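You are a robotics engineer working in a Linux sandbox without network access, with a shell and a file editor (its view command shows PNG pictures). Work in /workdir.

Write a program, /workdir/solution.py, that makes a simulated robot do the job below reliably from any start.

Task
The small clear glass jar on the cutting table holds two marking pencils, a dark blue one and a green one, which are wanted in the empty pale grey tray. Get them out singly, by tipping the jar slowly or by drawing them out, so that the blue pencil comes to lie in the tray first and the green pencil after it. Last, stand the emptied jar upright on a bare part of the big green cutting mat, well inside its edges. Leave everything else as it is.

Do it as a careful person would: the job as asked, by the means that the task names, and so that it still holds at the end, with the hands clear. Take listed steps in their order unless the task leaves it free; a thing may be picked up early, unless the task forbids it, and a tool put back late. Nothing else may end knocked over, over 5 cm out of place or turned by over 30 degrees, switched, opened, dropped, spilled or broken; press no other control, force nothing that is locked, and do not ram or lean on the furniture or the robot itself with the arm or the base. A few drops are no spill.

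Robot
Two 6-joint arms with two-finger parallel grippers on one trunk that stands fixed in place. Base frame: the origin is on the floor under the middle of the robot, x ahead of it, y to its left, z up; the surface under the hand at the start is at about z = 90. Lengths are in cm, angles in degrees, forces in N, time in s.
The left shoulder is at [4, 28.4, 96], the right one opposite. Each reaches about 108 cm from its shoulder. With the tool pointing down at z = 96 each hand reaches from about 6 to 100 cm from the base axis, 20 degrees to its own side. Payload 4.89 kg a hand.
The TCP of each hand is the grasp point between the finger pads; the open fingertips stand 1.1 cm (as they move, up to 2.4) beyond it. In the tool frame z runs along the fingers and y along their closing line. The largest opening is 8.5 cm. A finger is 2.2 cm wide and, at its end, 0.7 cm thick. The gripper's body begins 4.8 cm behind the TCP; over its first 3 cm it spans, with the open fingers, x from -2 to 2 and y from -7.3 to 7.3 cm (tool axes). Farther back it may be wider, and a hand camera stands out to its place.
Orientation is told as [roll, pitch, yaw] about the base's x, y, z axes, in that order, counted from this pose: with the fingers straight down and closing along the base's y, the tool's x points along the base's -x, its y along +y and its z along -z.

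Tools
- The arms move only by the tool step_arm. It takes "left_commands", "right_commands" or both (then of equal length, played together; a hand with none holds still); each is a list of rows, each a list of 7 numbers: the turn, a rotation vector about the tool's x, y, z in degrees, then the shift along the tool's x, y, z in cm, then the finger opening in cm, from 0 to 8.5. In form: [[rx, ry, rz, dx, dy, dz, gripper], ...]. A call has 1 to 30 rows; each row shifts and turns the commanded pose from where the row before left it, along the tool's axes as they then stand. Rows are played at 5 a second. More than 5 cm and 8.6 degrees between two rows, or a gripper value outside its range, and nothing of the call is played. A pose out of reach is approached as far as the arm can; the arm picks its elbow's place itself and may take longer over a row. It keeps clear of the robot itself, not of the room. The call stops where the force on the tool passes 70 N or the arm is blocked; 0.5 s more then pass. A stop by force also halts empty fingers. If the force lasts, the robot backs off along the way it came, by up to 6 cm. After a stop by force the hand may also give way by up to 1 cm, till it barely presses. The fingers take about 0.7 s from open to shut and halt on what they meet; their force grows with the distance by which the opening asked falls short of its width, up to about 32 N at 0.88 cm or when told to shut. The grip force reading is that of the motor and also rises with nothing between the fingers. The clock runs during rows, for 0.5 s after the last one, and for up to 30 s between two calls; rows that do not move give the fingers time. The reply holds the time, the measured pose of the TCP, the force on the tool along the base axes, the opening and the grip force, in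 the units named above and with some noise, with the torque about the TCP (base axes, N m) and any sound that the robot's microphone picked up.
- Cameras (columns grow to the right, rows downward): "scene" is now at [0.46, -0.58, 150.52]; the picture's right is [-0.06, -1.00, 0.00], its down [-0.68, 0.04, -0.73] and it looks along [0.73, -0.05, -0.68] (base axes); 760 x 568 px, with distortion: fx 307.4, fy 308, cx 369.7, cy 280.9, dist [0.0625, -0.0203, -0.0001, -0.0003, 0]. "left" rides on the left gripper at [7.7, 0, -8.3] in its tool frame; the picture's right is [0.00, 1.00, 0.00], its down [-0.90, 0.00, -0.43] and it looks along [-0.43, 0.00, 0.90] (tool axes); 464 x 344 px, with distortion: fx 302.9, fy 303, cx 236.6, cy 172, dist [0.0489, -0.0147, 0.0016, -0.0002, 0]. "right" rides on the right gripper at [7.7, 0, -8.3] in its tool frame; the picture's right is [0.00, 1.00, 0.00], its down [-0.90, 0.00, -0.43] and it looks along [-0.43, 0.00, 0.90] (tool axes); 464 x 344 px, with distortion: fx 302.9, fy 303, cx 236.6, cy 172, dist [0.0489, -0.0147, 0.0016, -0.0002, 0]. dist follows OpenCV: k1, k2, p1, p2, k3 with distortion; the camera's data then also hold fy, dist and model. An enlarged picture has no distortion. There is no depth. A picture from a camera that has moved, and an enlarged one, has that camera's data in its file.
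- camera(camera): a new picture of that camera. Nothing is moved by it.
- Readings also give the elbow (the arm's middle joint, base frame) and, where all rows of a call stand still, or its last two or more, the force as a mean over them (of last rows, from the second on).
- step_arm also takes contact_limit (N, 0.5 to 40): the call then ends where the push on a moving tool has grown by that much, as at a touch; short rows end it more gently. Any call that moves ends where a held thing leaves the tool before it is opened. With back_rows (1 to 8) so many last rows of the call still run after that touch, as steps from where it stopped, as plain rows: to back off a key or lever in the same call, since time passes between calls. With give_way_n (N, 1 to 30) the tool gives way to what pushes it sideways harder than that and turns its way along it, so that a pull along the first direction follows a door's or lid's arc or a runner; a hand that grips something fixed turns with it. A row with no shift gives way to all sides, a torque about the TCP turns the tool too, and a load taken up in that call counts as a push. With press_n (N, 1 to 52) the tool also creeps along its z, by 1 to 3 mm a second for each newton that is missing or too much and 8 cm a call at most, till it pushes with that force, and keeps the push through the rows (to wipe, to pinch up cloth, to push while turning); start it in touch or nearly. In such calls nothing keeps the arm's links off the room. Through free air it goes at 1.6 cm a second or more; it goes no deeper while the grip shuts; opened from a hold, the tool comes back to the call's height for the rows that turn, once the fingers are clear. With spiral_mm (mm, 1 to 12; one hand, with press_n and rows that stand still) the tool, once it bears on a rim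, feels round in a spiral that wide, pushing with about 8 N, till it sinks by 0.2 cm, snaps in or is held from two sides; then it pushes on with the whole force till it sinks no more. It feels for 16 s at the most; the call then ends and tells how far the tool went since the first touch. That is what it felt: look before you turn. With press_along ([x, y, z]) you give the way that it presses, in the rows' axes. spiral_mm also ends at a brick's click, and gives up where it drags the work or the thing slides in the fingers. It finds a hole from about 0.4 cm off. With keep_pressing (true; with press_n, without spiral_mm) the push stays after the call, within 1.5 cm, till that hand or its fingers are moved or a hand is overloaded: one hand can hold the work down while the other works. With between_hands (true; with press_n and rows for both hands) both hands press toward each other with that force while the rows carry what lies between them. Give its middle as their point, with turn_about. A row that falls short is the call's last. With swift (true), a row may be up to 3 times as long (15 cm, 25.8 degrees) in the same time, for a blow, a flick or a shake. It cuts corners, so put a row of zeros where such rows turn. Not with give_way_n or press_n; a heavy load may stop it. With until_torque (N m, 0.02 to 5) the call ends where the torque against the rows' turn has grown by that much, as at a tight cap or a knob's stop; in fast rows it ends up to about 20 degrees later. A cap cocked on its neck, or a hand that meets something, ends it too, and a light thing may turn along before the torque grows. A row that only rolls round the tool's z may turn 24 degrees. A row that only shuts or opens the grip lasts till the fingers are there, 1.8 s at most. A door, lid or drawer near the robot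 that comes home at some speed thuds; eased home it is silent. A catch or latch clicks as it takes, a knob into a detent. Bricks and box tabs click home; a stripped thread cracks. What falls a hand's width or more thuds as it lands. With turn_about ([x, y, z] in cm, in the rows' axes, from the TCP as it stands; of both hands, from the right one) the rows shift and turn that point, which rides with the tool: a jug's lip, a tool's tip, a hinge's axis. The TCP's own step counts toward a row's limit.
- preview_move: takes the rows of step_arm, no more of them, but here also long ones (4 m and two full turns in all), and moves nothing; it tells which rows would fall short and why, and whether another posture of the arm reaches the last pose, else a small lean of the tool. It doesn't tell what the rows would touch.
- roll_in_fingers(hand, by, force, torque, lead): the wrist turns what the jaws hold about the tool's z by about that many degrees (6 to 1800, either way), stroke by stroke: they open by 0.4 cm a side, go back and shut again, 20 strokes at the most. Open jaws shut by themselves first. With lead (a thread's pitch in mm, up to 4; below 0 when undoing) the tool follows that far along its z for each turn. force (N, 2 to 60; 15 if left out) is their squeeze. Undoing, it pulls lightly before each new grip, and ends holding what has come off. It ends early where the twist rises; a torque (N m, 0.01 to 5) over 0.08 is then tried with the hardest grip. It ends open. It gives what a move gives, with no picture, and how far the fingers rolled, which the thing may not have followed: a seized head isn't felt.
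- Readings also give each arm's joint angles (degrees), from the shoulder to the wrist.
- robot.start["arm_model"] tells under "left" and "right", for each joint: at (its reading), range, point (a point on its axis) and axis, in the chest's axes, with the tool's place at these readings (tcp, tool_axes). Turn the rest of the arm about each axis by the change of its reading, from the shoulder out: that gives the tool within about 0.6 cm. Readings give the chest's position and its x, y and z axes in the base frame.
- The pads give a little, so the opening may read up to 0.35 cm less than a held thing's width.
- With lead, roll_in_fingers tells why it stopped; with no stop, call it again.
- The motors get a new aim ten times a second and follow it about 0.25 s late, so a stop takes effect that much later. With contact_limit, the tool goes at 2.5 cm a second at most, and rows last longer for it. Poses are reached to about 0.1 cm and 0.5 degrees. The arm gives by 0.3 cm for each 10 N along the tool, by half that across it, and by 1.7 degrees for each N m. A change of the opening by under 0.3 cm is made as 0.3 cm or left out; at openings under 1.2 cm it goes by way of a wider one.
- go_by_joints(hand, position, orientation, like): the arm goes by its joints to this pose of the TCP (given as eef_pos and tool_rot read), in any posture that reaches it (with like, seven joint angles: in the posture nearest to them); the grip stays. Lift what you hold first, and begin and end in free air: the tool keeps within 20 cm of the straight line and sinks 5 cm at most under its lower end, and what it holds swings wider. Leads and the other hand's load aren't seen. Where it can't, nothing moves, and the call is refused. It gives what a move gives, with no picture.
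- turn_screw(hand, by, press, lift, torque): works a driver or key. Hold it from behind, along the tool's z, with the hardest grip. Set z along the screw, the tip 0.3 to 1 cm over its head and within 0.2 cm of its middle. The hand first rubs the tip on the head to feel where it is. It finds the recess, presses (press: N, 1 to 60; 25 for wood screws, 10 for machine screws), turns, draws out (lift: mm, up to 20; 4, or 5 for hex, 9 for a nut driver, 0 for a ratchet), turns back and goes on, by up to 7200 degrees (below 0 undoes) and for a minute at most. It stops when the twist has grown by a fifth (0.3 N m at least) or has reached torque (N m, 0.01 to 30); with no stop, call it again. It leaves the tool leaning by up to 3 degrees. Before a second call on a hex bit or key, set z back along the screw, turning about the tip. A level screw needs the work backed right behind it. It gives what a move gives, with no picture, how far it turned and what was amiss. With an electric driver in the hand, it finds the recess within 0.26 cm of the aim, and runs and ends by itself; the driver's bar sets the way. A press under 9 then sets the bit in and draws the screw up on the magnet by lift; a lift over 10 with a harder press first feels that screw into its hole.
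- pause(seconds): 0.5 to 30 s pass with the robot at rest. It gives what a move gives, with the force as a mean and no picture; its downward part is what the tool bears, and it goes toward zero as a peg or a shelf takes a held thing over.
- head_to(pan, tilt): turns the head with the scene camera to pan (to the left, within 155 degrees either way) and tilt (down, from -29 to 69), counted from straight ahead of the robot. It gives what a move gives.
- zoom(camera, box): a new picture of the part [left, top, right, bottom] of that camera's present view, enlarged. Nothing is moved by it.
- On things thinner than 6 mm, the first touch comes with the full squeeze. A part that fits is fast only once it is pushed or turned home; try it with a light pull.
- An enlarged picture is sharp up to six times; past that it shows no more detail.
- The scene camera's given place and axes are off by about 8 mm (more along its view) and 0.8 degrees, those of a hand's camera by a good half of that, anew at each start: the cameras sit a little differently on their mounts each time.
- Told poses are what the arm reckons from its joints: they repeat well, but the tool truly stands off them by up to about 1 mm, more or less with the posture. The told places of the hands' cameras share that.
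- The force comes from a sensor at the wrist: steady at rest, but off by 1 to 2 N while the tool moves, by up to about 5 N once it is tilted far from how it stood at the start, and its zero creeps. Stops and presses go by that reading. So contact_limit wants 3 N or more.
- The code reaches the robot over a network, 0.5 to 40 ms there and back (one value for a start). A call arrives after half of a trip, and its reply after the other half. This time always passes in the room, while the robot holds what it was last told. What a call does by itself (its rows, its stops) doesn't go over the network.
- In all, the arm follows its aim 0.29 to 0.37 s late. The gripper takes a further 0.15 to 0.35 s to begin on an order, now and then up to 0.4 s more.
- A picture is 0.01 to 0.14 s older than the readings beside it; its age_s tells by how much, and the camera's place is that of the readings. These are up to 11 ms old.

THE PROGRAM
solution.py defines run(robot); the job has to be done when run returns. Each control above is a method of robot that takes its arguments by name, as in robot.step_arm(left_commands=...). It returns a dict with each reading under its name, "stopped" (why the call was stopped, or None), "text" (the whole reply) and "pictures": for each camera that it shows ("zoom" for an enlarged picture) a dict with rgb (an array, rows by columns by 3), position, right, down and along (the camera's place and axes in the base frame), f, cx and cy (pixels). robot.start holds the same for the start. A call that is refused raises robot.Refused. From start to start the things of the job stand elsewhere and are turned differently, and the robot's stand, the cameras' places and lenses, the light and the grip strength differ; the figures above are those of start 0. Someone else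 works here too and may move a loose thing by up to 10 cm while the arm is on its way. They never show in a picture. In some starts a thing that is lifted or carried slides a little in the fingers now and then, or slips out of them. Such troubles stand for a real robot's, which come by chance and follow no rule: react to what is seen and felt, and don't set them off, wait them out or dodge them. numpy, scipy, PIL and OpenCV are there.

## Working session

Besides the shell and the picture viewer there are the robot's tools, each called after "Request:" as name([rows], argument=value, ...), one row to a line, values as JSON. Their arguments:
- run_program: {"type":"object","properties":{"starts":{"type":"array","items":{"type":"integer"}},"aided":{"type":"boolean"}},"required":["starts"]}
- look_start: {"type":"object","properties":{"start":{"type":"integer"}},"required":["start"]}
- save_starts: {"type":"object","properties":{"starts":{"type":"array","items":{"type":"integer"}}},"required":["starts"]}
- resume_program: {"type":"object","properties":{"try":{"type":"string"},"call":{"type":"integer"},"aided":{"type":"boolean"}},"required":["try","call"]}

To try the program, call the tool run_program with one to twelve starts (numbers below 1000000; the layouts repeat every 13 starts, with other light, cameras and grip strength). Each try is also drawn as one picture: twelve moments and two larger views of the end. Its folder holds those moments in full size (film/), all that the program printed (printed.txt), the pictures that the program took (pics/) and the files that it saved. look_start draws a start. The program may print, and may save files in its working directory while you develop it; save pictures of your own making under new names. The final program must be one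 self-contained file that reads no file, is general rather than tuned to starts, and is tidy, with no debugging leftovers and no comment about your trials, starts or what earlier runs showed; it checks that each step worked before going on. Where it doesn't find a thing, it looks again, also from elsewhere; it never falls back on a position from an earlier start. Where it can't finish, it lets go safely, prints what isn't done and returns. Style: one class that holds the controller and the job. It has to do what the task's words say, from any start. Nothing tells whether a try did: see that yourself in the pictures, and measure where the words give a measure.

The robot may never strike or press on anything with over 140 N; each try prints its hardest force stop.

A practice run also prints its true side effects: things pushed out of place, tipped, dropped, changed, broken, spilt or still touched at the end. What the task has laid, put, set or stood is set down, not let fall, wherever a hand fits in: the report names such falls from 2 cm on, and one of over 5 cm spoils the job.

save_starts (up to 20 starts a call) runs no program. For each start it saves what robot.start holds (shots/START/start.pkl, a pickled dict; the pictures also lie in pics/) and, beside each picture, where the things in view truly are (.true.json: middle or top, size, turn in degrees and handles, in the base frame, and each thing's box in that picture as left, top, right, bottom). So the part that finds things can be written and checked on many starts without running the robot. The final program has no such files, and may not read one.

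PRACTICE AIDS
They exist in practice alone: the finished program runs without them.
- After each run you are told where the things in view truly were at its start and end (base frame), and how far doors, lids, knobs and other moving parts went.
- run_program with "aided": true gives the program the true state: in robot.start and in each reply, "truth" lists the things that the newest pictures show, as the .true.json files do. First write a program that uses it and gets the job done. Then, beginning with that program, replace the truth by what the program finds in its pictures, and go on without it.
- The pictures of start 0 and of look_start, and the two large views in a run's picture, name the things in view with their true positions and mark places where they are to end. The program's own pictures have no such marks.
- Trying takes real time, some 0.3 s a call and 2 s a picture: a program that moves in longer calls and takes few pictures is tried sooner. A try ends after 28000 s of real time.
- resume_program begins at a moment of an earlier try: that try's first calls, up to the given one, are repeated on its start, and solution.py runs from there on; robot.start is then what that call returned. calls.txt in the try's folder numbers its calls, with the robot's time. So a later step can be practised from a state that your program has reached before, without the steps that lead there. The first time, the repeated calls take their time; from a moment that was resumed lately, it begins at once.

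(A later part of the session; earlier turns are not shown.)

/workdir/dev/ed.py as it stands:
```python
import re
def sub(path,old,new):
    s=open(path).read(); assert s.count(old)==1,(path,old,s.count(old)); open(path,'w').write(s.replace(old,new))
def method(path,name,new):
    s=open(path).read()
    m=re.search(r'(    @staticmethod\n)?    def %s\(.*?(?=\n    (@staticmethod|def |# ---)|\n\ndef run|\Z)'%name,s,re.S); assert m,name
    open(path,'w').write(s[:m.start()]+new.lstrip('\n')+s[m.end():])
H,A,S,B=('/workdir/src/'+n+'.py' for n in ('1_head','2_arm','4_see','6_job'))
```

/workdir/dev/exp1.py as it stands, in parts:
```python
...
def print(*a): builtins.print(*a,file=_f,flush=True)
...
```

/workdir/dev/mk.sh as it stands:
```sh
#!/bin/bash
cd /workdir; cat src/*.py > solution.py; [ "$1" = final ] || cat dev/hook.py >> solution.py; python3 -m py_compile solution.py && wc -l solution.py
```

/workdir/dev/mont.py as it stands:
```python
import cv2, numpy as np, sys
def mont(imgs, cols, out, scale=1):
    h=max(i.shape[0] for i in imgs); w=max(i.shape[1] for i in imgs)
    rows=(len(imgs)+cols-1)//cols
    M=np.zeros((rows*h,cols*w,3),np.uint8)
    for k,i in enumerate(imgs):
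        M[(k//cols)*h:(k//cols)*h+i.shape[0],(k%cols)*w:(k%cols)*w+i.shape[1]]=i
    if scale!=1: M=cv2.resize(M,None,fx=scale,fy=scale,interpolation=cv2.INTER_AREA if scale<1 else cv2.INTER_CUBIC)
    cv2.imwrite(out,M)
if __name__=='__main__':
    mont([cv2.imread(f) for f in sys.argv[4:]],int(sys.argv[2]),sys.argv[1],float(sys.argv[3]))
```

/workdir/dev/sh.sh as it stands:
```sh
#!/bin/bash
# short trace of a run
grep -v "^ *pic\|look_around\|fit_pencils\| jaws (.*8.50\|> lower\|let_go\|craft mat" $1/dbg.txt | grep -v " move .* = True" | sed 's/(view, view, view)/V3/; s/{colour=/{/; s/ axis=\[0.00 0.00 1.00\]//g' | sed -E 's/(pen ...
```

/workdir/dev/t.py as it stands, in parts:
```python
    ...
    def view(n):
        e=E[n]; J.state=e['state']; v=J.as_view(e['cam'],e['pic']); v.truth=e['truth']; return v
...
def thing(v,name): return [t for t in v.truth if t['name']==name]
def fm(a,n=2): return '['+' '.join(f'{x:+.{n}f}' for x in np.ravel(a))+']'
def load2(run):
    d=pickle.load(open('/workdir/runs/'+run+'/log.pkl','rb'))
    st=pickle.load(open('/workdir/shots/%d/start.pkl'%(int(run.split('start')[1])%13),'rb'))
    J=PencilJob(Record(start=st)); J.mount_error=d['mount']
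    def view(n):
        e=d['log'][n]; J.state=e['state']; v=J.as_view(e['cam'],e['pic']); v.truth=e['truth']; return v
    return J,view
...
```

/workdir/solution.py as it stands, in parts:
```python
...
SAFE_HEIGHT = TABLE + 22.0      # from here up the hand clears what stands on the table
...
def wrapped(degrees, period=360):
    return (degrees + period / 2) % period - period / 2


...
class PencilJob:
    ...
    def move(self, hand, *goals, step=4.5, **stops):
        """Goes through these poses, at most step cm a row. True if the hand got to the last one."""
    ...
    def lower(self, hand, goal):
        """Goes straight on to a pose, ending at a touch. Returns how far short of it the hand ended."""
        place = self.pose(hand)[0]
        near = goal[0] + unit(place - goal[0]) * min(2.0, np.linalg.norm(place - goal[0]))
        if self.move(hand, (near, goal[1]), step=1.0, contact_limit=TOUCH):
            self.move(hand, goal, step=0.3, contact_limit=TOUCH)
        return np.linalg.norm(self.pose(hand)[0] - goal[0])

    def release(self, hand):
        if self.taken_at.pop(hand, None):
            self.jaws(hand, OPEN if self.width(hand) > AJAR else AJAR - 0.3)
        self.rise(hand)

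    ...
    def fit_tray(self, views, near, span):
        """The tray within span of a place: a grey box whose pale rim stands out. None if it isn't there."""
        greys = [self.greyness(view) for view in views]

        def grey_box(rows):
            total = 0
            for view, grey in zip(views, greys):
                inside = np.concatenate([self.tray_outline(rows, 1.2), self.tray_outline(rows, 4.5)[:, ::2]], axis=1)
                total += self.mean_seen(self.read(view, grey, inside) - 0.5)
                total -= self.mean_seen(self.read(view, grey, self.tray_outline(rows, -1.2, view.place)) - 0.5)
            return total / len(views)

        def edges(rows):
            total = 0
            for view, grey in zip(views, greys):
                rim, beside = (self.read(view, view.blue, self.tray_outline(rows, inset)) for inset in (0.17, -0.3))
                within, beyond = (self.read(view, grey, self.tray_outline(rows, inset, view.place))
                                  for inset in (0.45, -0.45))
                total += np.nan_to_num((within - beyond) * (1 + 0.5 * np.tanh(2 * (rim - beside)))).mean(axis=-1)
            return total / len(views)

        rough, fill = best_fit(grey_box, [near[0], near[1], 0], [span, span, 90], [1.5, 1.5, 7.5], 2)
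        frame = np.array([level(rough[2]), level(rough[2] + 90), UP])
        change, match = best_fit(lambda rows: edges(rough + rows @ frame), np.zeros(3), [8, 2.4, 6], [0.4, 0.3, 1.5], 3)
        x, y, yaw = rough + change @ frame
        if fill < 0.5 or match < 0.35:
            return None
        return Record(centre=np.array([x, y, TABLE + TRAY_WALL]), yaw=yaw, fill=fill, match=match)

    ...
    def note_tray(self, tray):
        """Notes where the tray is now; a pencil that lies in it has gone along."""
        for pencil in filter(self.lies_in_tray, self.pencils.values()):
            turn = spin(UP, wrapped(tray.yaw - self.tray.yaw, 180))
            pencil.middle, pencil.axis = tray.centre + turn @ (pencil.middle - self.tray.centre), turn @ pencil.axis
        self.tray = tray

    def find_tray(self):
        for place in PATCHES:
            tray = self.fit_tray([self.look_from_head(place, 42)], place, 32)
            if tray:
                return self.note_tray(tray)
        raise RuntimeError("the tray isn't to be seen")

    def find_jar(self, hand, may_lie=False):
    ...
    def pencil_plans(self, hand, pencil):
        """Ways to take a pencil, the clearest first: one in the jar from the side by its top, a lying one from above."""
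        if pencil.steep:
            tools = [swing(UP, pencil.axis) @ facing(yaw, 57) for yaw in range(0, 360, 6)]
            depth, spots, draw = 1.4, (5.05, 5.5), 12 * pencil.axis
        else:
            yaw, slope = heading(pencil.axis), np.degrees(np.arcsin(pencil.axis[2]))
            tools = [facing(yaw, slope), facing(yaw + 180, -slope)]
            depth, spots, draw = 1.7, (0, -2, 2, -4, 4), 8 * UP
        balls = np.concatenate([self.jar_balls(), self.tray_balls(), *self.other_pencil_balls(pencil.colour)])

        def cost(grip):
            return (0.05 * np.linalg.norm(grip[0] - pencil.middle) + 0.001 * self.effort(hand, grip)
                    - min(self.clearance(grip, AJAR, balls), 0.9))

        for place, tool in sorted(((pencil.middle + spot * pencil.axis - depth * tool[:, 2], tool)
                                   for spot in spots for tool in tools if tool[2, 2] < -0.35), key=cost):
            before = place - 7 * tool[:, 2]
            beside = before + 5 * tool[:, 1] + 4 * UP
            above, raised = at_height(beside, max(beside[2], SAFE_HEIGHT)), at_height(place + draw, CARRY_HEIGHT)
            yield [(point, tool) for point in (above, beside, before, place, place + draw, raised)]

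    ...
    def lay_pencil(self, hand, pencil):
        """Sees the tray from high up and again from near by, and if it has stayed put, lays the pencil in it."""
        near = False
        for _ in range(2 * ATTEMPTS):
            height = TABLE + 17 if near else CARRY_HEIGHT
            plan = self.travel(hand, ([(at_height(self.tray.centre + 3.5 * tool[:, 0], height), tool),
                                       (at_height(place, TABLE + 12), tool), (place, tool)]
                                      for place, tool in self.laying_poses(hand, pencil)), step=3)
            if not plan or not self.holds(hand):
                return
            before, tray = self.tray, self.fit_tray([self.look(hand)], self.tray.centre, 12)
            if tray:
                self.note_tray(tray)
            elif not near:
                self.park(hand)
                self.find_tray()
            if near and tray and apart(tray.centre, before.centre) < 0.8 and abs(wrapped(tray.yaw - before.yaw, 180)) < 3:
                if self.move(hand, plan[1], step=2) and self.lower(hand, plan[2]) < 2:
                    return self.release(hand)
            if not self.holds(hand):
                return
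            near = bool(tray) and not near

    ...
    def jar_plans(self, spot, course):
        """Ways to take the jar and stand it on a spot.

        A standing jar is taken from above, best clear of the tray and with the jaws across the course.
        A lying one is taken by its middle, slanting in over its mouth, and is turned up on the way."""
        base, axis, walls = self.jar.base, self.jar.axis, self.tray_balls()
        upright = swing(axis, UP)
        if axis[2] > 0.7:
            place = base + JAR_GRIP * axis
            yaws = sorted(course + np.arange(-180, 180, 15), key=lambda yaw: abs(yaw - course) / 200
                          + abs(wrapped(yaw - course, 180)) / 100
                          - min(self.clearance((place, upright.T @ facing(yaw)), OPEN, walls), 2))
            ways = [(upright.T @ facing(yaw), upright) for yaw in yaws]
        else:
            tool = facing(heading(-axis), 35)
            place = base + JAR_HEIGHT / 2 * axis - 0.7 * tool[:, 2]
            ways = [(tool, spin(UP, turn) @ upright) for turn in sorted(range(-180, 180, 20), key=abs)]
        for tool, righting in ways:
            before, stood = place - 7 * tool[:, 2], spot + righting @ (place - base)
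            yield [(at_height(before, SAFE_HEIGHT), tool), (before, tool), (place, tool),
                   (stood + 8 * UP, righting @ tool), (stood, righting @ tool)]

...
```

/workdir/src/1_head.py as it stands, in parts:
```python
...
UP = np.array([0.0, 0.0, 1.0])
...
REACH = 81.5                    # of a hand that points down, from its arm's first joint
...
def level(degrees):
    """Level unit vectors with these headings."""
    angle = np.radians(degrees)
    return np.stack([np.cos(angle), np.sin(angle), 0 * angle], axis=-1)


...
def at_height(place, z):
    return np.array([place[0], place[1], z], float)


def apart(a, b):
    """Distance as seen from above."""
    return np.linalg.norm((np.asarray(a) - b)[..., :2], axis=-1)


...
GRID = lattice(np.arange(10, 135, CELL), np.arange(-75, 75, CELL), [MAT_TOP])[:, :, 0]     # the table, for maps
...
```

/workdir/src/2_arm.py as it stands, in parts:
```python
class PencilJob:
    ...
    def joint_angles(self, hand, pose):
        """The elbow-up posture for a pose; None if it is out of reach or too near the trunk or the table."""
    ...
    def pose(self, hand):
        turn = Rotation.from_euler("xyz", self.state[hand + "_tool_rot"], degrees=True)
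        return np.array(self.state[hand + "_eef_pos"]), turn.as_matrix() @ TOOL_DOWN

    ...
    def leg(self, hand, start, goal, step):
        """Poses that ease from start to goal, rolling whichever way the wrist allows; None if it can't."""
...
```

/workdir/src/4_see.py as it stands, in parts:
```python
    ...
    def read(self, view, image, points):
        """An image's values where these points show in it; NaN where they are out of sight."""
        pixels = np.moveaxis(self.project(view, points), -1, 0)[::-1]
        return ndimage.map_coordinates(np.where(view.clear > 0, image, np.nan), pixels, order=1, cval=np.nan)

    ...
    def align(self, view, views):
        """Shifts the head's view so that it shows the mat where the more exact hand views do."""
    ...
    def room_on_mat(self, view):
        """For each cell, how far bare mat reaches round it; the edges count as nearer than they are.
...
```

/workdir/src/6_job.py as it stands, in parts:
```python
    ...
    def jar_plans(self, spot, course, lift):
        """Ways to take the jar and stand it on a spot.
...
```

```bash
cd /workdir/dev; cat > t22.py <<'EOF'
from t import *
for run in sorted(glob.glob('/workdir/runs/009_start1[012]*')+glob.glob('/workdir/runs/010_*')):
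    run=os.path.basename(run); J,view=load2(run); L=open('/workdir/runs/'+run+'/dbg.txt').read().split('\n')
    ks=[i for i,l in enumerate(L) if 'plan_carry' in l]
    if not ks: continue
    k=ks[0]
    pics=[(int(l.split()[1]),l.split()[2]) for l in L[:k] if l.split()[:1]==['pic']]
    vs=[view(i) for i in [i for i,c in pics if c=='right'][-6:]]; ov=view([i for i,c in pics if c=='scene'][-1])
    jar=[t for v in vs for t in thing(v,'pencil jar')][0]; J.jar=Record(base=at_height(jar['centre'],90),axis=UP)
    J.align(ov,vs); room=J.room_on_mat(ov); d=apart(GRID,J.arms['right'].point[0])
    M=[t for v in vs+[ov] for t in thing(v,'craft mat')][0]
    r=room*(d<REACH); spot=GRID.reshape(-1,3)[r.argmax()]
    loc=(spot-np.array(M.get('top',M.get('centre'))))[:2]@level(M['yaw']+np.array([0,90]))[:,:2].T
    print(run[-3:],fm([(room*(d<x)).max() for x in (200,84,81.5,79)],1),fm(spot[:2],1),'edge gaps',fm(np.array(M['size'][:2])/2-abs(loc),1),M['size'])
EOF
export OMP_NUM_THREADS=1 OPENBLAS_NUM_THREADS=1; timeout 570 python3 t22.py
```

```text
101 [+9.5 +9.2 +9.2 +9.2] [+78.5 -15.5] edge gaps [+14.4 +19.3] [56.0, 40.0]
112 [+10.0 +9.5 +9.0 +7.5] [+80.5 -9.5] edge gaps [+12.3 +18.3] [56.0, 40.0]
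113 [+9.6 +9.3 +9.3 +9.3] [+78.0 -15.5] edge gaps [+14.0 +19.5] [56.0, 40.0]
114 [+10.0 +9.5 +9.5 +9.5] [+76.5 -16.0] edge gaps [+12.4 +19.9] [56.0, 40.0]
115 [+9.9 +9.6 +9.6 +9.6] [+78.0 -15.0] edge gaps [+14.2 +20.0] [56.0, 40.0]
116 [+9.9 +9.5 +9.5 +9.5] [+77.0 -15.0] edge gaps [+13.4 +19.5] [56.0, 40.0]
117 [+9.7 +9.4 +9.4 +8.1] [+84.0 -19.5] edge gaps [+15.4 +19.9] [56.0, 40.0]
118 [+9.6 +9.2 +9.2 +9.2] [+77.0 -15.0] edge gaps [+13.4 +19.5] [56.0, 40.0]
119 [+10.0 +9.5 +9.5 +9.5] [+77.0 -16.0] edge gaps [+12.9 +19.6] [56.0, 40.0]
120 [+9.6 +9.1 +9.1 +9.1] [+77.0 -10.0] edge gaps [+13.4 +19.5] [56.0, 40.0]
121 [+9.9 +9.3 +9.3 +9.3] [+76.5 -20.5] edge gaps [+12.7 +19.7] [56.0, 40.0]
122 [+10.0 +9.5 +9.5 +9.5] [+77.0 -21.5] edge gaps [+12.6 +19.2] [56.0, 40.0]
123 [+9.8 +9.5 +9.5 +9.5] [+78.0 -20.5] edge gaps [+14.0 +19.5] [56.0, 40.0]
124 [+10.6 +10.0 +10.0 +9.8] [+81.0 -16.0] edge gaps [+12.0 +19.9] [56.0, 40.0]
125 [+10.1 +9.7 +9.7 +8.6] [+80.5 -11.0] edge gaps [+11.6 +19.6] [56.0, 40.0]
126 [+9.8 +9.5 +9.5 +9.5] [+77.5 -15.5] edge gaps [+13.6 +19.8] [56.0, 40.0]
127 [+9.5 +9.2 +9.2 +9.2] [+77.0 -15.5] edge gaps [+13.1 +20.0] [56.0, 40.0]
128 [+10.0 +9.7 +9.7 +9.7] [+78.0 -16.0] edge gaps [+13.7 +19.1] [56.0, 40.0]
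129 [+9.6 +9.2 +9.2 +9.2] [+77.5 -14.5] edge gaps [+14.1 +19.3] [56.0, 40.0]
130 [+9.5 +9.3 +9.3 +9.3] [+82.0 -20.5] edge gaps [+13.1 +20.0] [56.0, 40.0]
131 [+9.9 +9.4 +9.4 +9.4] [+77.0 -15.5] edge gaps [+13.1 +20.0] [56.0, 40.0]
132 [+9.4 +9.2 +9.2 +9.2] [+78.0 -15.0] edge gaps [+14.2 +20.0] [56.0, 40.0]
133 [+9.9 +9.5 +9.5 +9.5] [+76.5 -11.0] edge gaps [+12.4 +19.9] [56.0, 40.0]
134 [+9.7 +9.3 +9.3 +9.3] [+77.0 -20.0] edge gaps [+13.4 +19.5] [56.0, 40.0]
```

```bash
cd /workdir/dev; sed -i 's/for yaw,x,y in .*/for yaw,x,y in ((100,77,-19),(170,50,-10),(-120,58,-5)):/' topple.py; ./mk.sh; cat topple.py >> ../solution.py
```

```text
1084 solution.py
```

Request:
resume_program(try="runs/010_start123", call=116, aided=true)

```text
start 123: the program ran to its end; ended at 1195 s after 475 calls; force stops 0; side effects: pen glass a tipped; picture: runs/013_start123/film.png
truly, at the start (base frame, cm): marking pencil middle [41.5, -12.7, 97.5], turned -80.0 degrees; tea tray middle [47.1, 12.2, 93.0], turned 14.0 degrees; marking pencil middle [39.7, -9.7, 97.5], turned 70.0 degrees; pencil jar middle [40.6, -11.2, 94.5], turned -180.0 degrees; craft mat top [89.9, -13.1, 90.3], turned -150.0 degrees; seam glue bottle middle [56.7, -37.6, 94.4], turned -150.0 degrees; sponge middle [45.1, -44.5, 91.6]; pincushion middle [56.2, -22.9, 91.6], turned -150.0 degrees; card template middle [62.7, -49.8, 90.1], turned -149.0 degrees; quilt block middle [63.0, -7.1, 90.4], its own corners [[64.2, 5.7, 90.2], [50.4, -6.9, 90.2], [61.6, -19.4, 90.5], [75.4, -6.8, 90.6]], 100% lying open
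truly, at the end (base frame, cm): marking pencil middle [51.6, 12.3, 90.9], turned -76.0 degrees; tea tray middle [47.1, 12.2, 93.0], turned 14.0 degrees; marking pencil middle [46.5, 12.9, 90.9], turned 105.0 degrees; pencil jar middle [58.3, -4.6, 93.7], turned 148.0 degrees; craft mat top [89.9, -13.1, 90.3], turned -150.0 degrees; quilt block middle [63.0, -7.1, 90.4], its own corners [[64.2, 5.7, 90.2], [50.4, -6.9, 90.3], [61.6, -19.4, 90.5], [75.4, -6.8, 90.6]], 100% lying open; pincushion middle [56.2, -22.9, 91.6], turned -150.0 degrees; pattern booklet middle [80.7, 6.5, 90.9], turned -147.0 degrees
Traceback (most recent call last):
  File "solution.py", line 1107, in run
    job.move_jar(h); job.find_jar=f; _p('DONE',job.jar)
    ~~~~~~~~~~~~^^^
  File "solution.py", line 1003, in move_jar
    raise RuntimeError("the jar didn't get onto a bare part of the mat")
RuntimeError: the jar didn't get onto a bare part of the mat
```

```bash
cd /workdir; dev/sh.sh runs/013_start123 170 | grep -v "fit_jar (V3, .*, 10, " | grep "LAID\|DONE\|plan_carry\|take_jar\|stand_jar\|PREVIEW\|False" | head -60
```

```text
   move (right, ([77.07 -19.40 93.47], R(100,35))) = False t=275.0 w=6.80 at [77.02 -19.37 94.47] 
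LAID 100 77 -19
 plan_carry ([78.00 -20.50 90.30], arr) = ([77.06 -17.56 91.85], 4.20) 
> take_jar (right, ([76.98 -19.45 93.97], R(100,35)))
< take_jar  = True 
> stand_jar (right, ([77.90 -19.94 95.20], R(100,-55)), [77.06 -17.56 91.85], 4.20)
     move (right, ([77.90 -19.94 94.40], R(100,-55))) = False t=360.5 w=6.80 at [77.92 -19.98 95.32] 
< stand_jar  = None 
DONE namespace(base=array([ 78.0425, -20.425 ,  90.    ]), axis=array([0., 0., 1.]), match=np.float64(0.6143785096240433))
   move (right, ([50.40 -10.07 93.47], R(170,35))) = False t=461.3 w=6.67 at [50.40 -10.12 94.42] 
LAID 170 50 -10
 plan_carry ([78.00 -20.50 90.30], arr) = ([65.12 -5.52 91.85], 4.20) 
> take_jar (right, ([50.58 -10.23 93.97], R(170,35)))
< take_jar  = True 
> stand_jar (right, ([77.80 -19.96 95.20], R(110,-55)), [65.12 -5.52 91.85], 4.20)
     move (right, ([77.80 -19.96 94.40], R(110,-55))) = False t=554.7 w=6.67 at [77.79 -19.96 95.18] 
< stand_jar  = None 
DONE namespace(base=array([ 78.0725, -20.5   ,  90.    ]), axis=array([0., 0., 1.]), match=np.float64(0.6053370373252522))
   move (right, ([58.20 -4.65 93.47], R(-120,35))) = False t=645.3 w=6.77 at [58.21 -4.67 94.41] 
LAID -120 58 -5
 plan_carry ([77.50 -20.50 90.30], arr) = ([67.32 -12.75 91.85], 4.20) 
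> take_jar (right, ([57.55 -6.50 93.97], R(60,35)))
< take_jar  = False 
 plan_carry ([77.50 -20.50 90.30], arr) = ([64.85 -18.11 91.85], 4.20) 
 plan_carry ([77.50 -20.50 90.30], arr) = ([71.31 -6.04 91.85], 4.20) 
 plan_carry ([77.50 -20.50 90.30], arr) = ([71.31 -6.04 91.85], 4.20) 
 plan_carry ([77.50 -20.50 90.30], arr) = ([71.31 -6.04 91.85], 4.20) 
 plan_carry ([77.50 -20.50 90.30], arr) = ([67.53 -13.18 91.85], 4.20) 
 plan_carry ([77.50 -20.50 90.30], arr) = ([67.54 -13.15 91.85], 4.20) 
 plan_carry ([78.00 -20.50 90.30], arr) = ([67.07 -14.63 91.85], 4.20) 
    job.move_jar(h); job.find_jar=f; _p('DONE',job.jar)
```

```bash
cd /workdir; awk '/LAID -120/{f=1} f' runs/013_start123/dbg.txt | grep -v "fit_jar ((view, view, view), .*, 10, \|look_around\| move .* = True" | cut -c1-190 | head -60
```

```text
LAID -120 58 -5
> find_jar (right, True)
     jaws (right, 8.50) = None t=650.2 w=8.48 at [58.19 -4.62 111.93] 
    pic 50 right
    pic 51 right
    pic 52 right
   fit_jar ((view, view, view), [61.00 -9.00 90.00], 12) = None 
     jaws (right, 8.50) = None t=659.7 w=8.48 at [53.33 -2.45 114.05] 
    pic 53 right
    pic 54 right
    pic 55 right
   fit_jar ((view, view, view), [76.00 -9.00 90.00], 12) = None 
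     jaws (right, 8.50) = None t=687.0 w=8.48 at [72.58 -18.52 114.04] 
    pic 56 right
    pic 57 right
    pic 58 right
   fit_jar ((view, view, view), [68.50 3.99 90.00], 12) = None 
     jaws (right, 8.50) = None t=714.5 w=8.48 at [58.53 5.69 114.11] 
    pic 59 right
    pic 60 right
    pic 61 right
   fit_jar ((view, view, view), [53.50 3.99 90.00], 12) = None 
< find_jar  = (view, view, view) 
> find_mat ()
  pic 62 scene
  pic 63 scene
< find_mat  = view 
   jaws (right, 8.50) = None t=771.0 w=8.48 at [35.94 -54.91 125.06] 
  pic 64 right
  pic 65 right
  pic 66 right
 plan_carry ([77.50 -20.50 90.30], arr) = ([67.32 -12.75 91.85], 4.20) 
> take_jar (right, ([57.55 -6.50 93.97], R(60,35)))
  pic 67 right
   fit_jar ((view), [60.00 -2.26 93.40], 1.50, [-0.50 -0.87 -0.00]) = {base=[58.81 -3.32 93.40] axis=[-0.50 -0.87 -0.00] match=0.43} 
  pic 68 right
   fit_jar ((view), [59.57 -2.01 93.40], 1.50, [-0.50 -0.87 -0.00]) = {base=[60.82 -1.89 93.40] axis=[-0.50 -0.87 -0.00] match=0.25} 
< take_jar  = False 
> let_go (right)
< let_go  = None 
> find_jar (right, True)
     jaws (right, 8.50) = None t=797.9 w=8.48 at [55.77 -8.56 111.99] 
    pic 69 right
    pic 70 right
    pic 71 right
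   fit_jar ((view, view, view), [59.57 -2.01 93.40], 12) = None 
< find_jar  = (view, view, view) 
> find_mat ()
  pic 72 scene
  pic 73 scene
< find_mat  = view 
   jaws (right, 8.50) = None t=835.0 w=8.48 at [36.09 -55.17 124.84] 
  pic 74 right
  pic 75 right
  pic 76 right
 plan_carry ([77.50 -20.50 90.30], arr) = ([64.85 -18.11 91.85], 4.20) 
> let_go (right)
< let_go  = None 
> find_jar (right, True)
     jaws (right, 8.50) = None t=847.3 w=8.48 at [54.17 3.64 116.45] 
```

```bash
cd /workdir/dev; awk '/LAID -120/{f=1} f' ../runs/013_start123/dbg.txt | grep "fit_jar ((view, view, view), .*, 10, .*base" | sed 's/.*view), //' | cut -c1-170 | awk 'NR<40'; cat > t23.py <<'EOF'
from t import *
J,view=load2('013_start123')
mont([cv2.resize(view(i).rgb[...,::-1],None,fx=1.3,fy=1.3) for i in (50,51,52,69,70,71)],3,'a.png')
EOF
export OMP_NUM_THREADS=1 OPENBLAS_NUM_THREADS=1; timeout 200 python3 t23.py
```

```text
[61.00 -9.00 90.00], 10, [0.77 0.64 0.00]) = {base=[54.84 -10.65 93.39] axis=[0.51 0.86 0.07] match=0.36} 
[61.00 -9.00 90.00], 10, [0.64 0.77 0.00]) = {base=[53.81 -10.94 93.40] axis=[0.64 0.77 -0.00] match=0.37} 
[61.00 -9.00 90.00], 10, [0.50 0.87 0.00]) = {base=[55.87 -9.25 93.40] axis=[0.50 0.87 0.00] match=0.41} 
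[61.00 -9.00 90.00], 10, [-0.64 -0.77 0.00]) = {base=[59.77 -2.62 93.17] axis=[-0.52 -0.85 0.07] match=0.40} 
[61.00 -9.00 90.00], 10, [-0.50 -0.87 0.00]) = {base=[59.87 -2.25 93.40] axis=[-0.50 -0.87 -0.00] match=0.40} 
[61.00 -9.00 90.00], 10, [-0.34 -0.94 0.00]) = {base=[59.79 -2.58 93.17] axis=[-0.52 -0.85 0.08] match=0.40} 
[61.00 -9.00 90.00], 10, [-0.17 -0.98 0.00]) = {base=[58.75 -2.61 94.71] axis=[-0.38 -0.90 -0.19] match=0.36} 
[76.00 -9.00 90.00], 10, [-0.64 0.77 0.00]) = {base=[79.00 -4.25 93.40] axis=[-0.64 0.77 -0.00] match=0.35} 
[68.50 3.99 90.00], 10, [-0.50 0.87 0.00]) = {base=[76.31 -1.51 93.40] axis=[-0.50 0.87 -0.00] match=0.35} 
[68.50 3.99 90.00], 10, [-0.64 0.77 0.00]) = {base=[78.50 -3.20 93.40] axis=[-0.64 0.77 -0.00] match=0.36} 
[68.50 3.99 90.00], 10, [-0.64 -0.77 0.00]) = {base=[61.44 -1.26 93.40] axis=[-0.64 -0.77 0.00] match=0.41} 
[68.50 3.99 90.00], 10, [-0.34 -0.94 0.00]) = {base=[60.50 0.74 93.40] axis=[-0.34 -0.94 0.00] match=0.39} 
[53.50 3.99 90.00], 10, [0.77 0.64 0.00]) = {base=[58.00 -6.22 93.03] axis=[0.52 0.86 -0.03] match=0.36} 
[53.50 3.99 90.00], 10, [0.64 0.77 0.00]) = {base=[58.54 -5.91 93.01] axis=[0.41 0.91 -0.02] match=0.44} 
[53.50 3.99 90.00], 10, [0.50 0.87 0.00]) = {base=[57.13 -7.32 93.32] axis=[0.47 0.88 0.06] match=0.52} 
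[53.50 3.99 90.00], 10, [0.34 0.94 0.00]) = {base=[58.37 -5.88 93.40] axis=[0.34 0.94 -0.00] match=0.44} 
[53.50 3.99 90.00], 10, [0.17 0.98 0.00]) = {base=[58.60 -5.91 92.80] axis=[0.39 0.92 0.02] match=0.44} 
[53.50 3.99 90.00], 10, [-0.77 -0.64 0.00]) = {base=[61.71 -0.12 93.25] axis=[-0.56 -0.83 0.02] match=0.45} 
[53.50 3.99 90.00], 10, [-0.64 -0.77 0.00]) = {base=[60.46 -2.17 92.91] axis=[-0.58 -0.80 0.16] match=0.71} 
[53.50 3.99 90.00], 10, [-0.50 -0.87 0.00]) = {base=[60.00 -2.26 93.40] axis=[-0.50 -0.87 -0.00] match=0.72} 
[53.50 3.99 90.00], 10, [-0.34 -0.94 0.00]) = {base=[60.55 -2.32 92.75] axis=[-0.59 -0.79 0.18] match=0.72} 
[53.50 3.99 90.00], 10, [-0.17 -0.98 0.00]) = {base=[61.28 0.41 92.86] axis=[-0.43 -0.90 0.09] match=0.40} 
[53.50 3.99 90.00], 10, [-0.00 -1.00 0.00]) = {base=[60.96 1.16 93.33] axis=[-0.34 -0.94 0.00] match=0.35} 
[59.57 -2.01 93.40], 10, [0.77 0.64 0.00]) = {base=[56.68 -7.87 93.72] axis=[0.48 0.87 -0.09] match=0.70} 
[59.57 -2.01 93.40], 10, [0.64 0.77 0.00]) = {base=[56.52 -8.21 93.70] axis=[0.47 0.88 -0.06] match=0.74} 
[59.57 -2.01 93.40], 10, [0.50 0.87 0.00]) = {base=[56.01 -8.76 93.40] axis=[0.50 0.87 0.00] match=0.80} 
[59.57 -2.01 93.40], 10, [0.34 0.94 0.00]) = {base=[56.83 -7.75 93.76] axis=[0.46 0.88 -0.09] match=0.68} 
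[59.57 -2.01 93.40], 10, [-0.94 -0.34 0.00]) = {base=[50.38 7.49 93.40] axis=[-0.94 -0.34 -0.00] match=0.34} 
[59.57 -2.01 93.40], 10, [-0.87 -0.50 0.00]) = {base=[62.30 0.79 92.94] axis=[-0.61 -0.79 0.06] match=0.37} 
[59.57 -2.01 93.40], 10, [-0.77 -0.64 0.00]) = {base=[61.53 1.06 92.62] axis=[-0.48 -0.87 0.14] match=0.51} 
[59.57 -2.01 93.40], 10, [-0.64 -0.77 0.00]) = {base=[60.66 -0.39 92.78] axis=[-0.47 -0.88 0.12] match=0.60} 
[59.57 -2.01 93.40], 10, [-0.50 -0.87 0.00]) = {base=[60.07 -1.76 93.40] axis=[-0.50 -0.87 -0.00] match=0.65} 
[59.57 -2.01 93.40], 10, [-0.34 -0.94 0.00]) = {base=[60.85 -0.36 92.94] axis=[-0.50 -0.86 0.08] match=0.59} 
[56.01 -8.76 93.40], 10, [0.64 0.77 0.00]) = {base=[55.96 -8.72 93.63] axis=[0.56 0.83 -0.09] match=0.58} 
[56.01 -8.76 93.40], 10, [0.50 0.87 0.00]) = {base=[55.88 -9.14 93.40] axis=[0.50 0.87 0.00] match=0.63} 
[56.01 -8.76 93.40], 10, [0.34 0.94 0.00]) = {base=[54.62 -11.27 93.02] axis=[0.51 0.86 0.06] match=0.49} 
[56.01 -8.76 93.40], 10, [-0.64 -0.77 0.00]) = {base=[59.99 -1.29 93.54] axis=[-0.49 -0.87 0.08] match=0.47} 
[56.01 -8.76 93.40], 10, [-0.50 -0.87 0.00]) = {base=[59.69 -2.57 93.40] axis=[-0.50 -0.87 -0.00] match=0.58} 
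[56.01 -8.76 93.40], 10, [-0.34 -0.94 0.00]) = {base=[58.49 -4.46 93.07] axis=[-0.48 -0.87 0.13] match=0.40} 
```

View /workdir/dev/a.png

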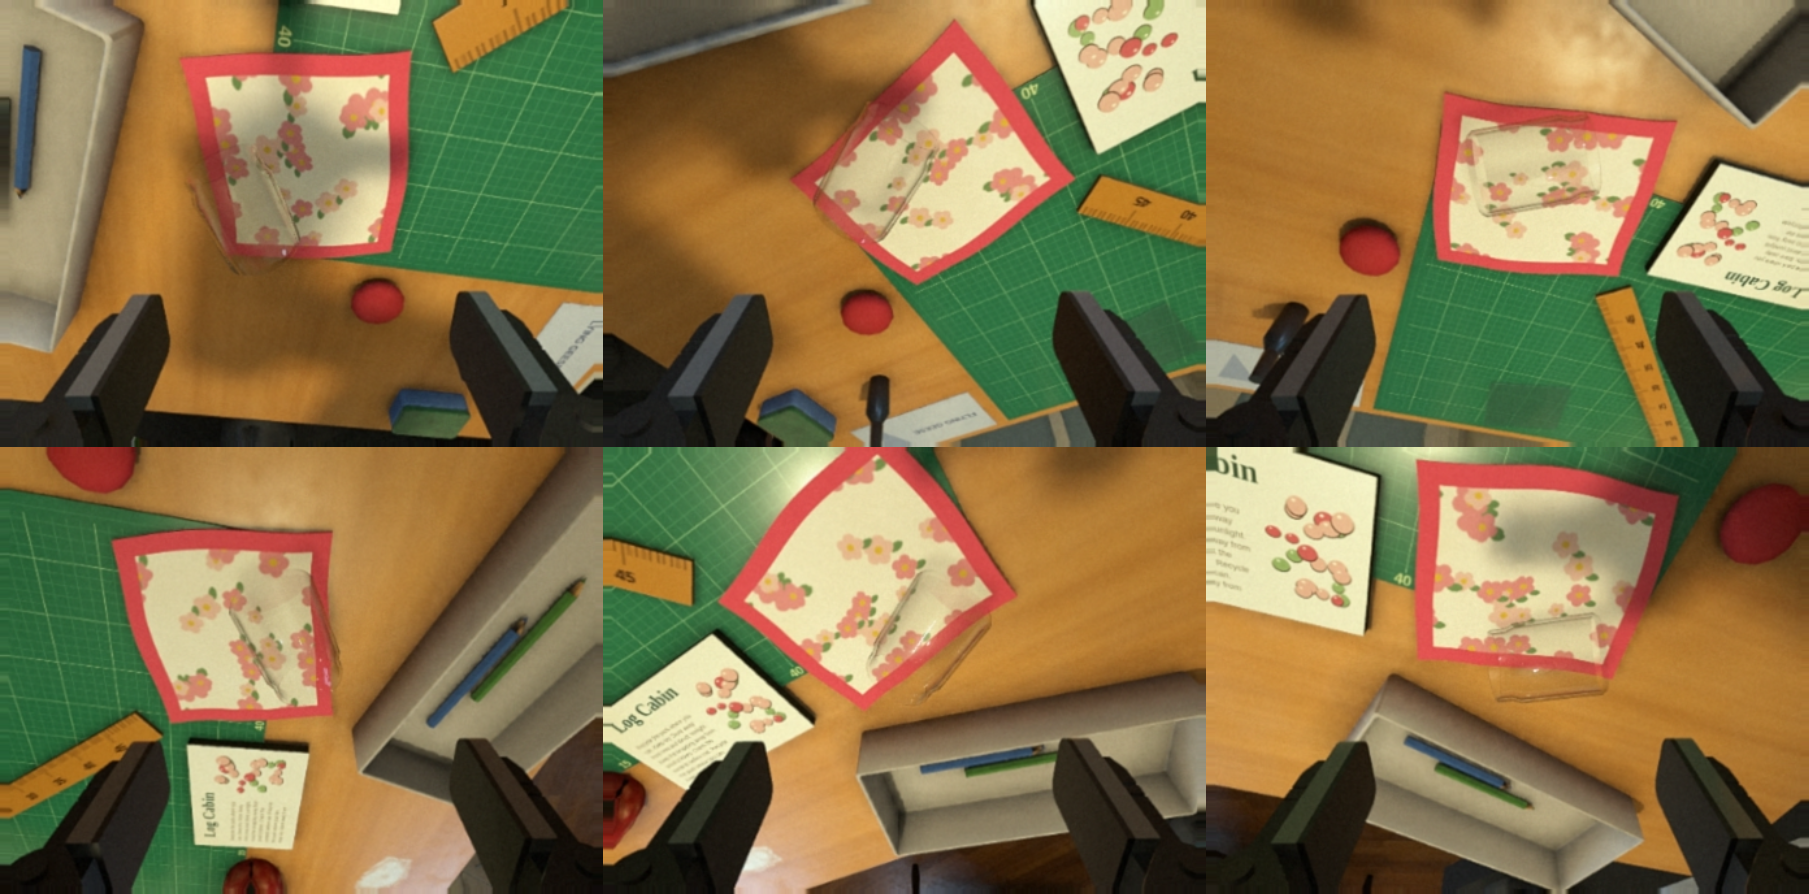

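```bash
cd /workdir/dev; cat > t24.py <<'EOF'
from t import *
J,view=load2('013_start123'); view(76); h='right'
T=thing(view(69),'tea tray')[0]; J.tray=Record(centre=at_height(T['centre'],90.35),yaw=T['yaw']); view(76)
J.jar=Record(base=np.array([56.01,-8.76,93.4]),axis=level(60.))
print(fm(J.pose(h)[0]))
for plan in J.jar_plans(np.array([77.5,-20.5,90.3]),0,4.2):
    P=[J.pose(h)]+plan
    print([None if J.joint_angles(h,p) is None else 1 for p in plan],[J.leg(h,a,b,4.5) is not None for a,b in zip(P,P[1:])], fm(J.joint_angles(h,plan[2]),0), J.joint_angles(h,plan[-1]) is not None and fm(J.joint_angles(h,plan[-1]),0))
print(J.arms[h].limits)
EOF
export OMP_NUM_THREADS=1 OPENBLAS_NUM_THREADS=1; timeout 200 python3 t24.py
```

```text
[+54.17 +3.64 +116.45]
[None, 1, 1, 1, None] [False, False, True, True, False] [+30 +43 +58 +70 +107 +155] False
[None, 1, 1, None, None] [False, False, True, False, False] [+30 +43 +58 +70 +107 +155] False
[None, 1, 1, 1, 1] [False, False, True, True, True] [+30 +43 +58 +70 +107 +155] [-10 +35 +89 +124 +35 +90]
[None, 1, 1, None, None] [False, False, True, False, False] [+30 +43 +58 +70 +107 +155] False
[None, 1, 1, 1, 1] [False, False, True, True, True] [+30 +43 +58 +70 +107 +155] [-9 +42 +70 +86 +39 +59]
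[None, 1, 1, None, None] [False, False, True, False, False] [+30 +43 +58 +70 +107 +155] False
[None, 1, 1, 1, 1] [False, False, True, True, True] [+30 +43 +58 +70 +107 +155] [-7 +54 +44 +58 +49 +38]
[None, 1, 1, None, None] [False, False, True, False, False] [+30 +43 +58 +70 +107 +155] False
[None, 1, 1, None, None] [False, False, True, False, False] [+30 +43 +58 +70 +107 +155] False
[None, 1, 1, 1, None] [False, False, True, True, False] [+30 +43 +58 +70 +107 +155] False
[None, 1, 1, None, None] [False, False, True, False, False] [+30 +43 +58 +70 +107 +155] False
[None, 1, 1, 1, 1] [False, False, True, True, True] [+30 +43 +58 +70 +107 +155] [+22 +42 +80 +133 +144 -104]
[None, 1, 1, None, None] [False, False, True, False, False] [+30 +43 +58 +70 +107 +155] False
[None, 1, 1, 1, 1] [False, False, True, True, True] [+30 +43 +58 +70 +107 +155] [+22 +48 +60 +92 +143 -70]
[None, 1, 1, None, None] [False, False, True, False, False] [+30 +43 +58 +70 +107 +155] False
[None, 1, 1, 1, 1] [False, False, True, True, True] [+30 +43 +58 +70 +107 +155] [+20 +62 +30 +56 +135 -45]
[None, 1, 1, None, None] [False, False, True, False, False] [+30 +43 +58 +70 +107 +155] False
[None, 1, 1, None, None] [False, False, True, False, False] [+30 +43 +58 +70 +107 +155] False
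[[-170.  170.]
 [ -95.  112.]
 [   2.  164.]
 [ -66.  273.]
 [-170.  170.]
 [-175.  175.]]
```

```bash
cd /workdir/dev; python3 - <<'EOF'
from ed import *
sub(B,'''            before, stood = place - 7 * tool[:, 2], spot + righting @ (place - base)
            yield [(at_height(before, SAFE_HEIGHT), tool), (before, tool), (place, tool),''','''            stood = spot + righting @ (place - base)
            yield [(at_height(place, SAFE_HEIGHT), tool), (place - 7 * tool[:, 2], tool), (place, tool),''')
# tidy
sub(S,'yaw=yaw, fill=fill, match=match)','yaw=yaw)')
sub(B,'''            if tray:
                return self.note_tray(tray)
''','''            if tray:
                self.note_tray(tray)
                return
''')
sub(B,'''            if near and tray and apart(tray.centre, before.centre) < 0.8 and abs(wrapped(tray.yaw - before.yaw, 180)) < 3:
                if self.move(hand, plan[1], step=2) and self.lower(hand, plan[2]) < 2:
                    return self.release(hand)
''','''            stayed = tray and apart(tray.centre, before.centre) < 0.8 and abs(wrapped(tray.yaw - before.yaw, 180)) < 3
            if near and stayed and self.move(hand, plan[1], step=2) and self.lower(hand, plan[2]) < 2:
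                self.release(hand)
''')
sub(B,'''"""Ways to take a pencil, the clearest first: one in the jar from the side by its top, a lying one from above."""''','''"""Ways to take a pencil, the clearest first: a standing one aslant by its top, a lying one from above."""''')
EOF
export OMP_NUM_THREADS=1 OPENBLAS_NUM_THREADS=1; timeout 200 python3 t24.py | head -4; ./mk.sh final; awk 'length>120{print FILENAME": "FNR}' ../solution.py; python3 -m pyflakes ../solution.py 2>&1 | head
```

```text
[+54.17 +3.64 +116.45]
[1, 1, 1, 1, None] [True, True, True, True, False] [+30 +43 +58 +70 +107 +155] False
[1, 1, 1, None, None] [True, True, True, False, False] [+30 +43 +58 +70 +107 +155] False
[1, 1, 1, 1, 1] [True, True, True, True, True] [+30 +43 +58 +70 +107 +155] [-10 +35 +89 +124 +35 +90]
1032 solution.py
python3.13: No module named pyflakes
```

Request:
run_program(starts=[135,136,137,138,139,140], aided=false)

```text
start 135: the program ran to its end; ended at 318 s after 192 calls; force stops 0; side effects: none; picture: runs/014_start135/film.png
truly, at the start (base frame, cm): marking pencil middle [44.1, -16.4, 97.5], turned 2.0 degrees; tea tray middle [49.6, 16.4, 93.0], turned -80.0 degrees; marking pencil middle [40.9, -17.6, 97.5], turned 152.0 degrees; pencil jar middle [42.5, -17.0, 94.5], turned -98.0 degrees; craft mat top [89.9, -13.1, 90.3], turned -150.0 degrees; seam glue bottle middle [56.7, -37.6, 94.4], turned -150.0 degrees; sponge middle [45.1, -44.5, 91.6]; card template middle [62.7, -49.8, 90.1], turned -149.0 degrees; pincushion middle [56.2, -22.9, 91.6], turned -150.0 degrees; acrylic template middle [89.0, -30.4, 90.4], turned -138.0 degrees
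truly, at the end (base frame, cm): marking pencil middle [49.7, 21.0, 90.9], turned 10.0 degrees; tea tray middle [49.6, 16.4, 93.0], turned -80.0 degrees; marking pencil middle [48.5, 16.6, 90.9], turned -170.0 degrees; pencil jar middle [78.1, -19.9, 94.8], turned -97.0 degrees; craft mat top [89.9, -13.1, 90.3], turned -150.0 degrees; sponge middle [45.1, -44.5, 91.6]; seam glue bottle middle [56.7, -37.6, 94.4], turned -150.0 degrees; card template middle [62.7, -49.8, 90.1], turned -149.0 degrees
truly, parts that move: right pedestal top drawer slides from 0 (shut) to 359 (open) mm: 0 at the start, 0 to 0 on the way, 0 at the end

start 136: the program ran to its end; ended at 1064 s after 481 calls; force stops 0; side effects: pen glass a tipped; picture: runs/014_start136/film.png
truly, at the start (base frame, cm): marking pencil middle [41.5, -12.7, 97.5], turned -80.0 degrees; tea tray middle [47.1, 12.2, 93.0], turned 13.0 degrees; marking pencil middle [39.7, -9.7, 97.5], turned 70.0 degrees; pencil jar middle [40.6, -11.2, 94.5], turned -180.0 degrees; craft mat top [89.9, -13.1, 90.3], turned -150.0 degrees; seam glue bottle middle [56.7, -37.7, 94.4], turned -150.0 degrees; sponge middle [45.1, -44.5, 91.6]; pincushion middle [56.2, -22.9, 91.6], turned -150.0 degrees; card template middle [62.7, -49.8, 90.1], turned -149.0 degrees; quilt block middle [63.0, -7.2, 90.4], its own corners [[64.2, 5.7, 90.2], [50.4, -6.9, 90.2], [61.6, -19.4, 90.5], [75.4, -6.8, 90.6]], 100% lying open; acrylic template middle [89.0, -30.4, 90.4], turned -138.0 degrees
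truly, at the end (base frame, cm): marking pencil middle [51.7, 12.4, 90.9], turned -76.0 degrees; tea tray middle [47.1, 12.2, 93.0], turned 13.0 degrees; marking pencil middle [46.2, 13.1, 90.9], turned 104.0 degrees; pencil jar middle [77.1, -20.7, 94.8], turned -81.0 degrees; craft mat top [89.9, -13.1, 90.3], turned -150.0 degrees; quilt block middle [63.0, -7.2, 90.4], its own corners [[64.2, 5.7, 90.2], [50.4, -6.9, 90.2], [61.6, -19.4, 90.5], [75.4, -6.8, 90.6]], 100% lying open; pattern booklet middle [80.7, 6.5, 90.9], turned -147.0 degrees; pincushion middle [56.2, -22.9, 91.6], turned -150.0 degrees; craft mat middle [89.9, -13.1, 90.1], turned -150.0 degrees; seam glue bottle middle [56.7, -37.7, 94.4], turned -150.0 degrees
truly, parts that move: right pedestal top drawer slides from 0 (shut) to 359 (open) mm: 0 at the start, 0 to 0 on the way, 0 at the end
Stopped: the jar didn't get onto a bare part of the mat. Not done: jar onto the mat.

start 137: the program ran to its end; ended at 312 s after 189 calls; force stops 0; side effects: none; picture: runs/014_start137/film.png
truly, at the start (base frame, cm): marking pencil middle [50.1, -12.5, 97.5], turned -45.0 degrees; tea tray middle [56.2, 22.4, 93.1], turned -77.0 degrees; marking pencil middle [47.1, -11.1, 97.5], turned 105.0 degrees; pencil jar middle [48.6, -11.8, 94.5], turned -145.0 degrees; craft mat top [94.9, -8.1, 90.3], turned -150.0 degrees; seam glue bottle middle [61.7, -32.7, 94.4], turned -150.0 degrees; pincushion middle [61.2, -17.9, 91.6], turned -150.0 degrees; sponge middle [50.1, -39.5, 91.6]; quilt block middle [68.0, -2.2, 90.4], its own corners [[69.2, 10.7, 90.2], [55.4, -1.9, 90.2], [66.6, -14.4, 90.5], [80.4, -1.8, 90.6]], 100% lying open; card template middle [67.7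, -44.8, 90.1], turned -149.0 degrees
truly, at the end (base frame, cm): marking pencil middle [56.6, 27.0, 91.0], turned 13.0 degrees; tea tray middle [56.5, 22.5, 93.1], turned -77.0 degrees; marking pencil middle [55.5, 22.5, 91.0], turned -169.0 degrees; pencil jar middle [82.1, -15.5, 94.8], turned -145.0 degrees; craft mat top [94.9, -8.1, 90.3], turned -150.0 degrees; sponge middle [50.1, -39.5, 91.6]
truly, parts that move: right pedestal top drawer slides from 0 (shut) to 359 (open) mm: 0 at the start, 0 to 0 on the way, 0 at the end

start 138: the program ran to its end; ended at 307 s after 191 calls; force stops 0; side effects: none; picture: runs/014_start138/film.png
truly, at the start (base frame, cm): marking pencil middle [45.0, -3.0, 97.5], turned -21.0 degrees; tea tray middle [52.4, 25.4, 93.0], turned -130.0 degrees; marking pencil middle [41.6, -3.0, 97.5], turned 129.0 degrees; pencil jar middle [43.3, -3.0, 94.5], turned -121.0 degrees; craft mat top [94.9, -3.1, 90.3], turned -150.0 degrees; sponge middle [50.1, -34.5, 91.6]; quilt block middle [68.0, 2.9, 90.4], its own corners [[69.2, 15.7, 90.2], [55.4, 3.1, 90.2], [66.6, -9.4, 90.5], [80.4, 3.2, 90.6]], 100% lying open; pincushion middle [61.2, -12.9, 91.6], turned -150.0 degrees; seam glue bottle middle [61.7, -27.6, 94.4], turned -150.0 degrees
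truly, at the end (base frame, cm): marking pencil middle [56.2, 28.2, 90.9], turned -38.0 degrees; tea tray middle [52.4, 25.4, 93.0], turned -130.0 degrees; marking pencil middle [52.7, 27.3, 90.9], turned 141.0 degrees; pencil jar middle [80.4, -9.1, 94.8], turned -122.0 degrees; craft mat top [94.9, -3.1, 90.3], turned -150.0 degrees; sponge middle [50.1, -34.5, 91.6]
truly, parts that move: right pedestal top drawer slides from 0 (shut) to 359 (open) mm: 0 at the start, 0 to 0 on the way, 0 at the end

start 139: the program ran to its end; ended at 332 s after 207 calls; force stops 0; side effects: none; picture: runs/014_start139/film.png
truly, at the start (base frame, cm): marking pencil middle [46.7, -1.0, 97.5], turned -72.0 degrees; tea tray middle [49.7, 22.8, 93.0], turned -144.0 degrees; marking pencil middle [44.5, 1.7, 97.5], turned 78.0 degrees; pencil jar middle [45.6, 0.4, 94.5], turned -172.0 degrees; craft mat top [89.9, -8.1, 90.3], turned -150.0 degrees; pincushion middle [56.2, -17.9, 91.6], turned -150.0 degrees; seam glue bottle middle [56.7, -32.7, 94.4], turned -150.0 degrees
truly, at the end (base frame, cm): marking pencil middle [45.5, 21.2, 90.9], turned 126.0 degrees; tea tray middle [49.7, 22.8, 93.0], turned -144.0 degrees; marking pencil middle [50.9, 22.4, 90.9], turned 126.0 degrees; pencil jar middle [77.5, -15.6, 94.8], turned -171.0 degrees; craft mat top [89.9, -8.1, 90.3], turned -150.0 degrees; sponge middle [45.1, -39.5, 91.6]; seam glue bottle middle [56.7, -32.7, 94.4], turned -150.0 degrees
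truly, parts that move: right pedestal top drawer slides from 0 (shut) to 359 (open) mm: 0 at the start, 0 to 0 on the way, 0 at the end

start 140: the program ran to its end; ended at 324 s after 193 calls; force stops 0; side effects: none; picture: runs/014_start140/film.png
truly, at the start (base frame, cm): marking pencil middle [38.6, -10.5, 97.5], turned -70.0 degrees; tea tray middle [48.1, 25.1, 93.0], turned -166.0 degrees; marking pencil middle [36.4, -7.9, 97.5], turned 80.0 degrees; pencil jar middle [37.5, -9.2, 94.5], turned -170.0 degrees; craft mat top [89.9, -8.1, 90.3], turned -150.0 degrees; seam glue bottle middle [56.7, -32.6, 94.4], turned -150.0 degrees; pincushion middle [56.2, -17.9, 91.6], turned -150.0 degrees; sponge middle [45.1, -39.5, 91.6]; card template middle [62.7, -44.8, 90.1], turned -149.0 degrees; quilt block middle [63.0, -2.1, 90.4], its own corners [[64.2, 10.7, 90.2], [50.4, -1.9, 90.2], [61.6, -14.4, 90.5], [75.4, -1.8, 90.6]], 100% lying open
truly, at the end (base frame, cm): marking pencil middle [52.9, 25.7, 90.9], turned -73.0 degrees; tea tray middle [48.1, 25.1, 93.0], turned -166.0 degrees; marking pencil middle [49.3, 26.1, 90.9], turned -75.0 degrees; pencil jar middle [76.9, -15.5, 94.8], turned -169.0 degrees; craft mat top [89.9, -8.1, 90.3], turned -150.0 degrees; sponge middle [45.1, -39.5, 91.6]; seam glue bottle middle [56.7, -32.6, 94.4], turned -150.0 degrees
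truly, parts that move: right pedestal top drawer slides from 0 (shut) to 359 (open) mm: 0 at the start, 0 to 0 on the way, 0 at the end
```

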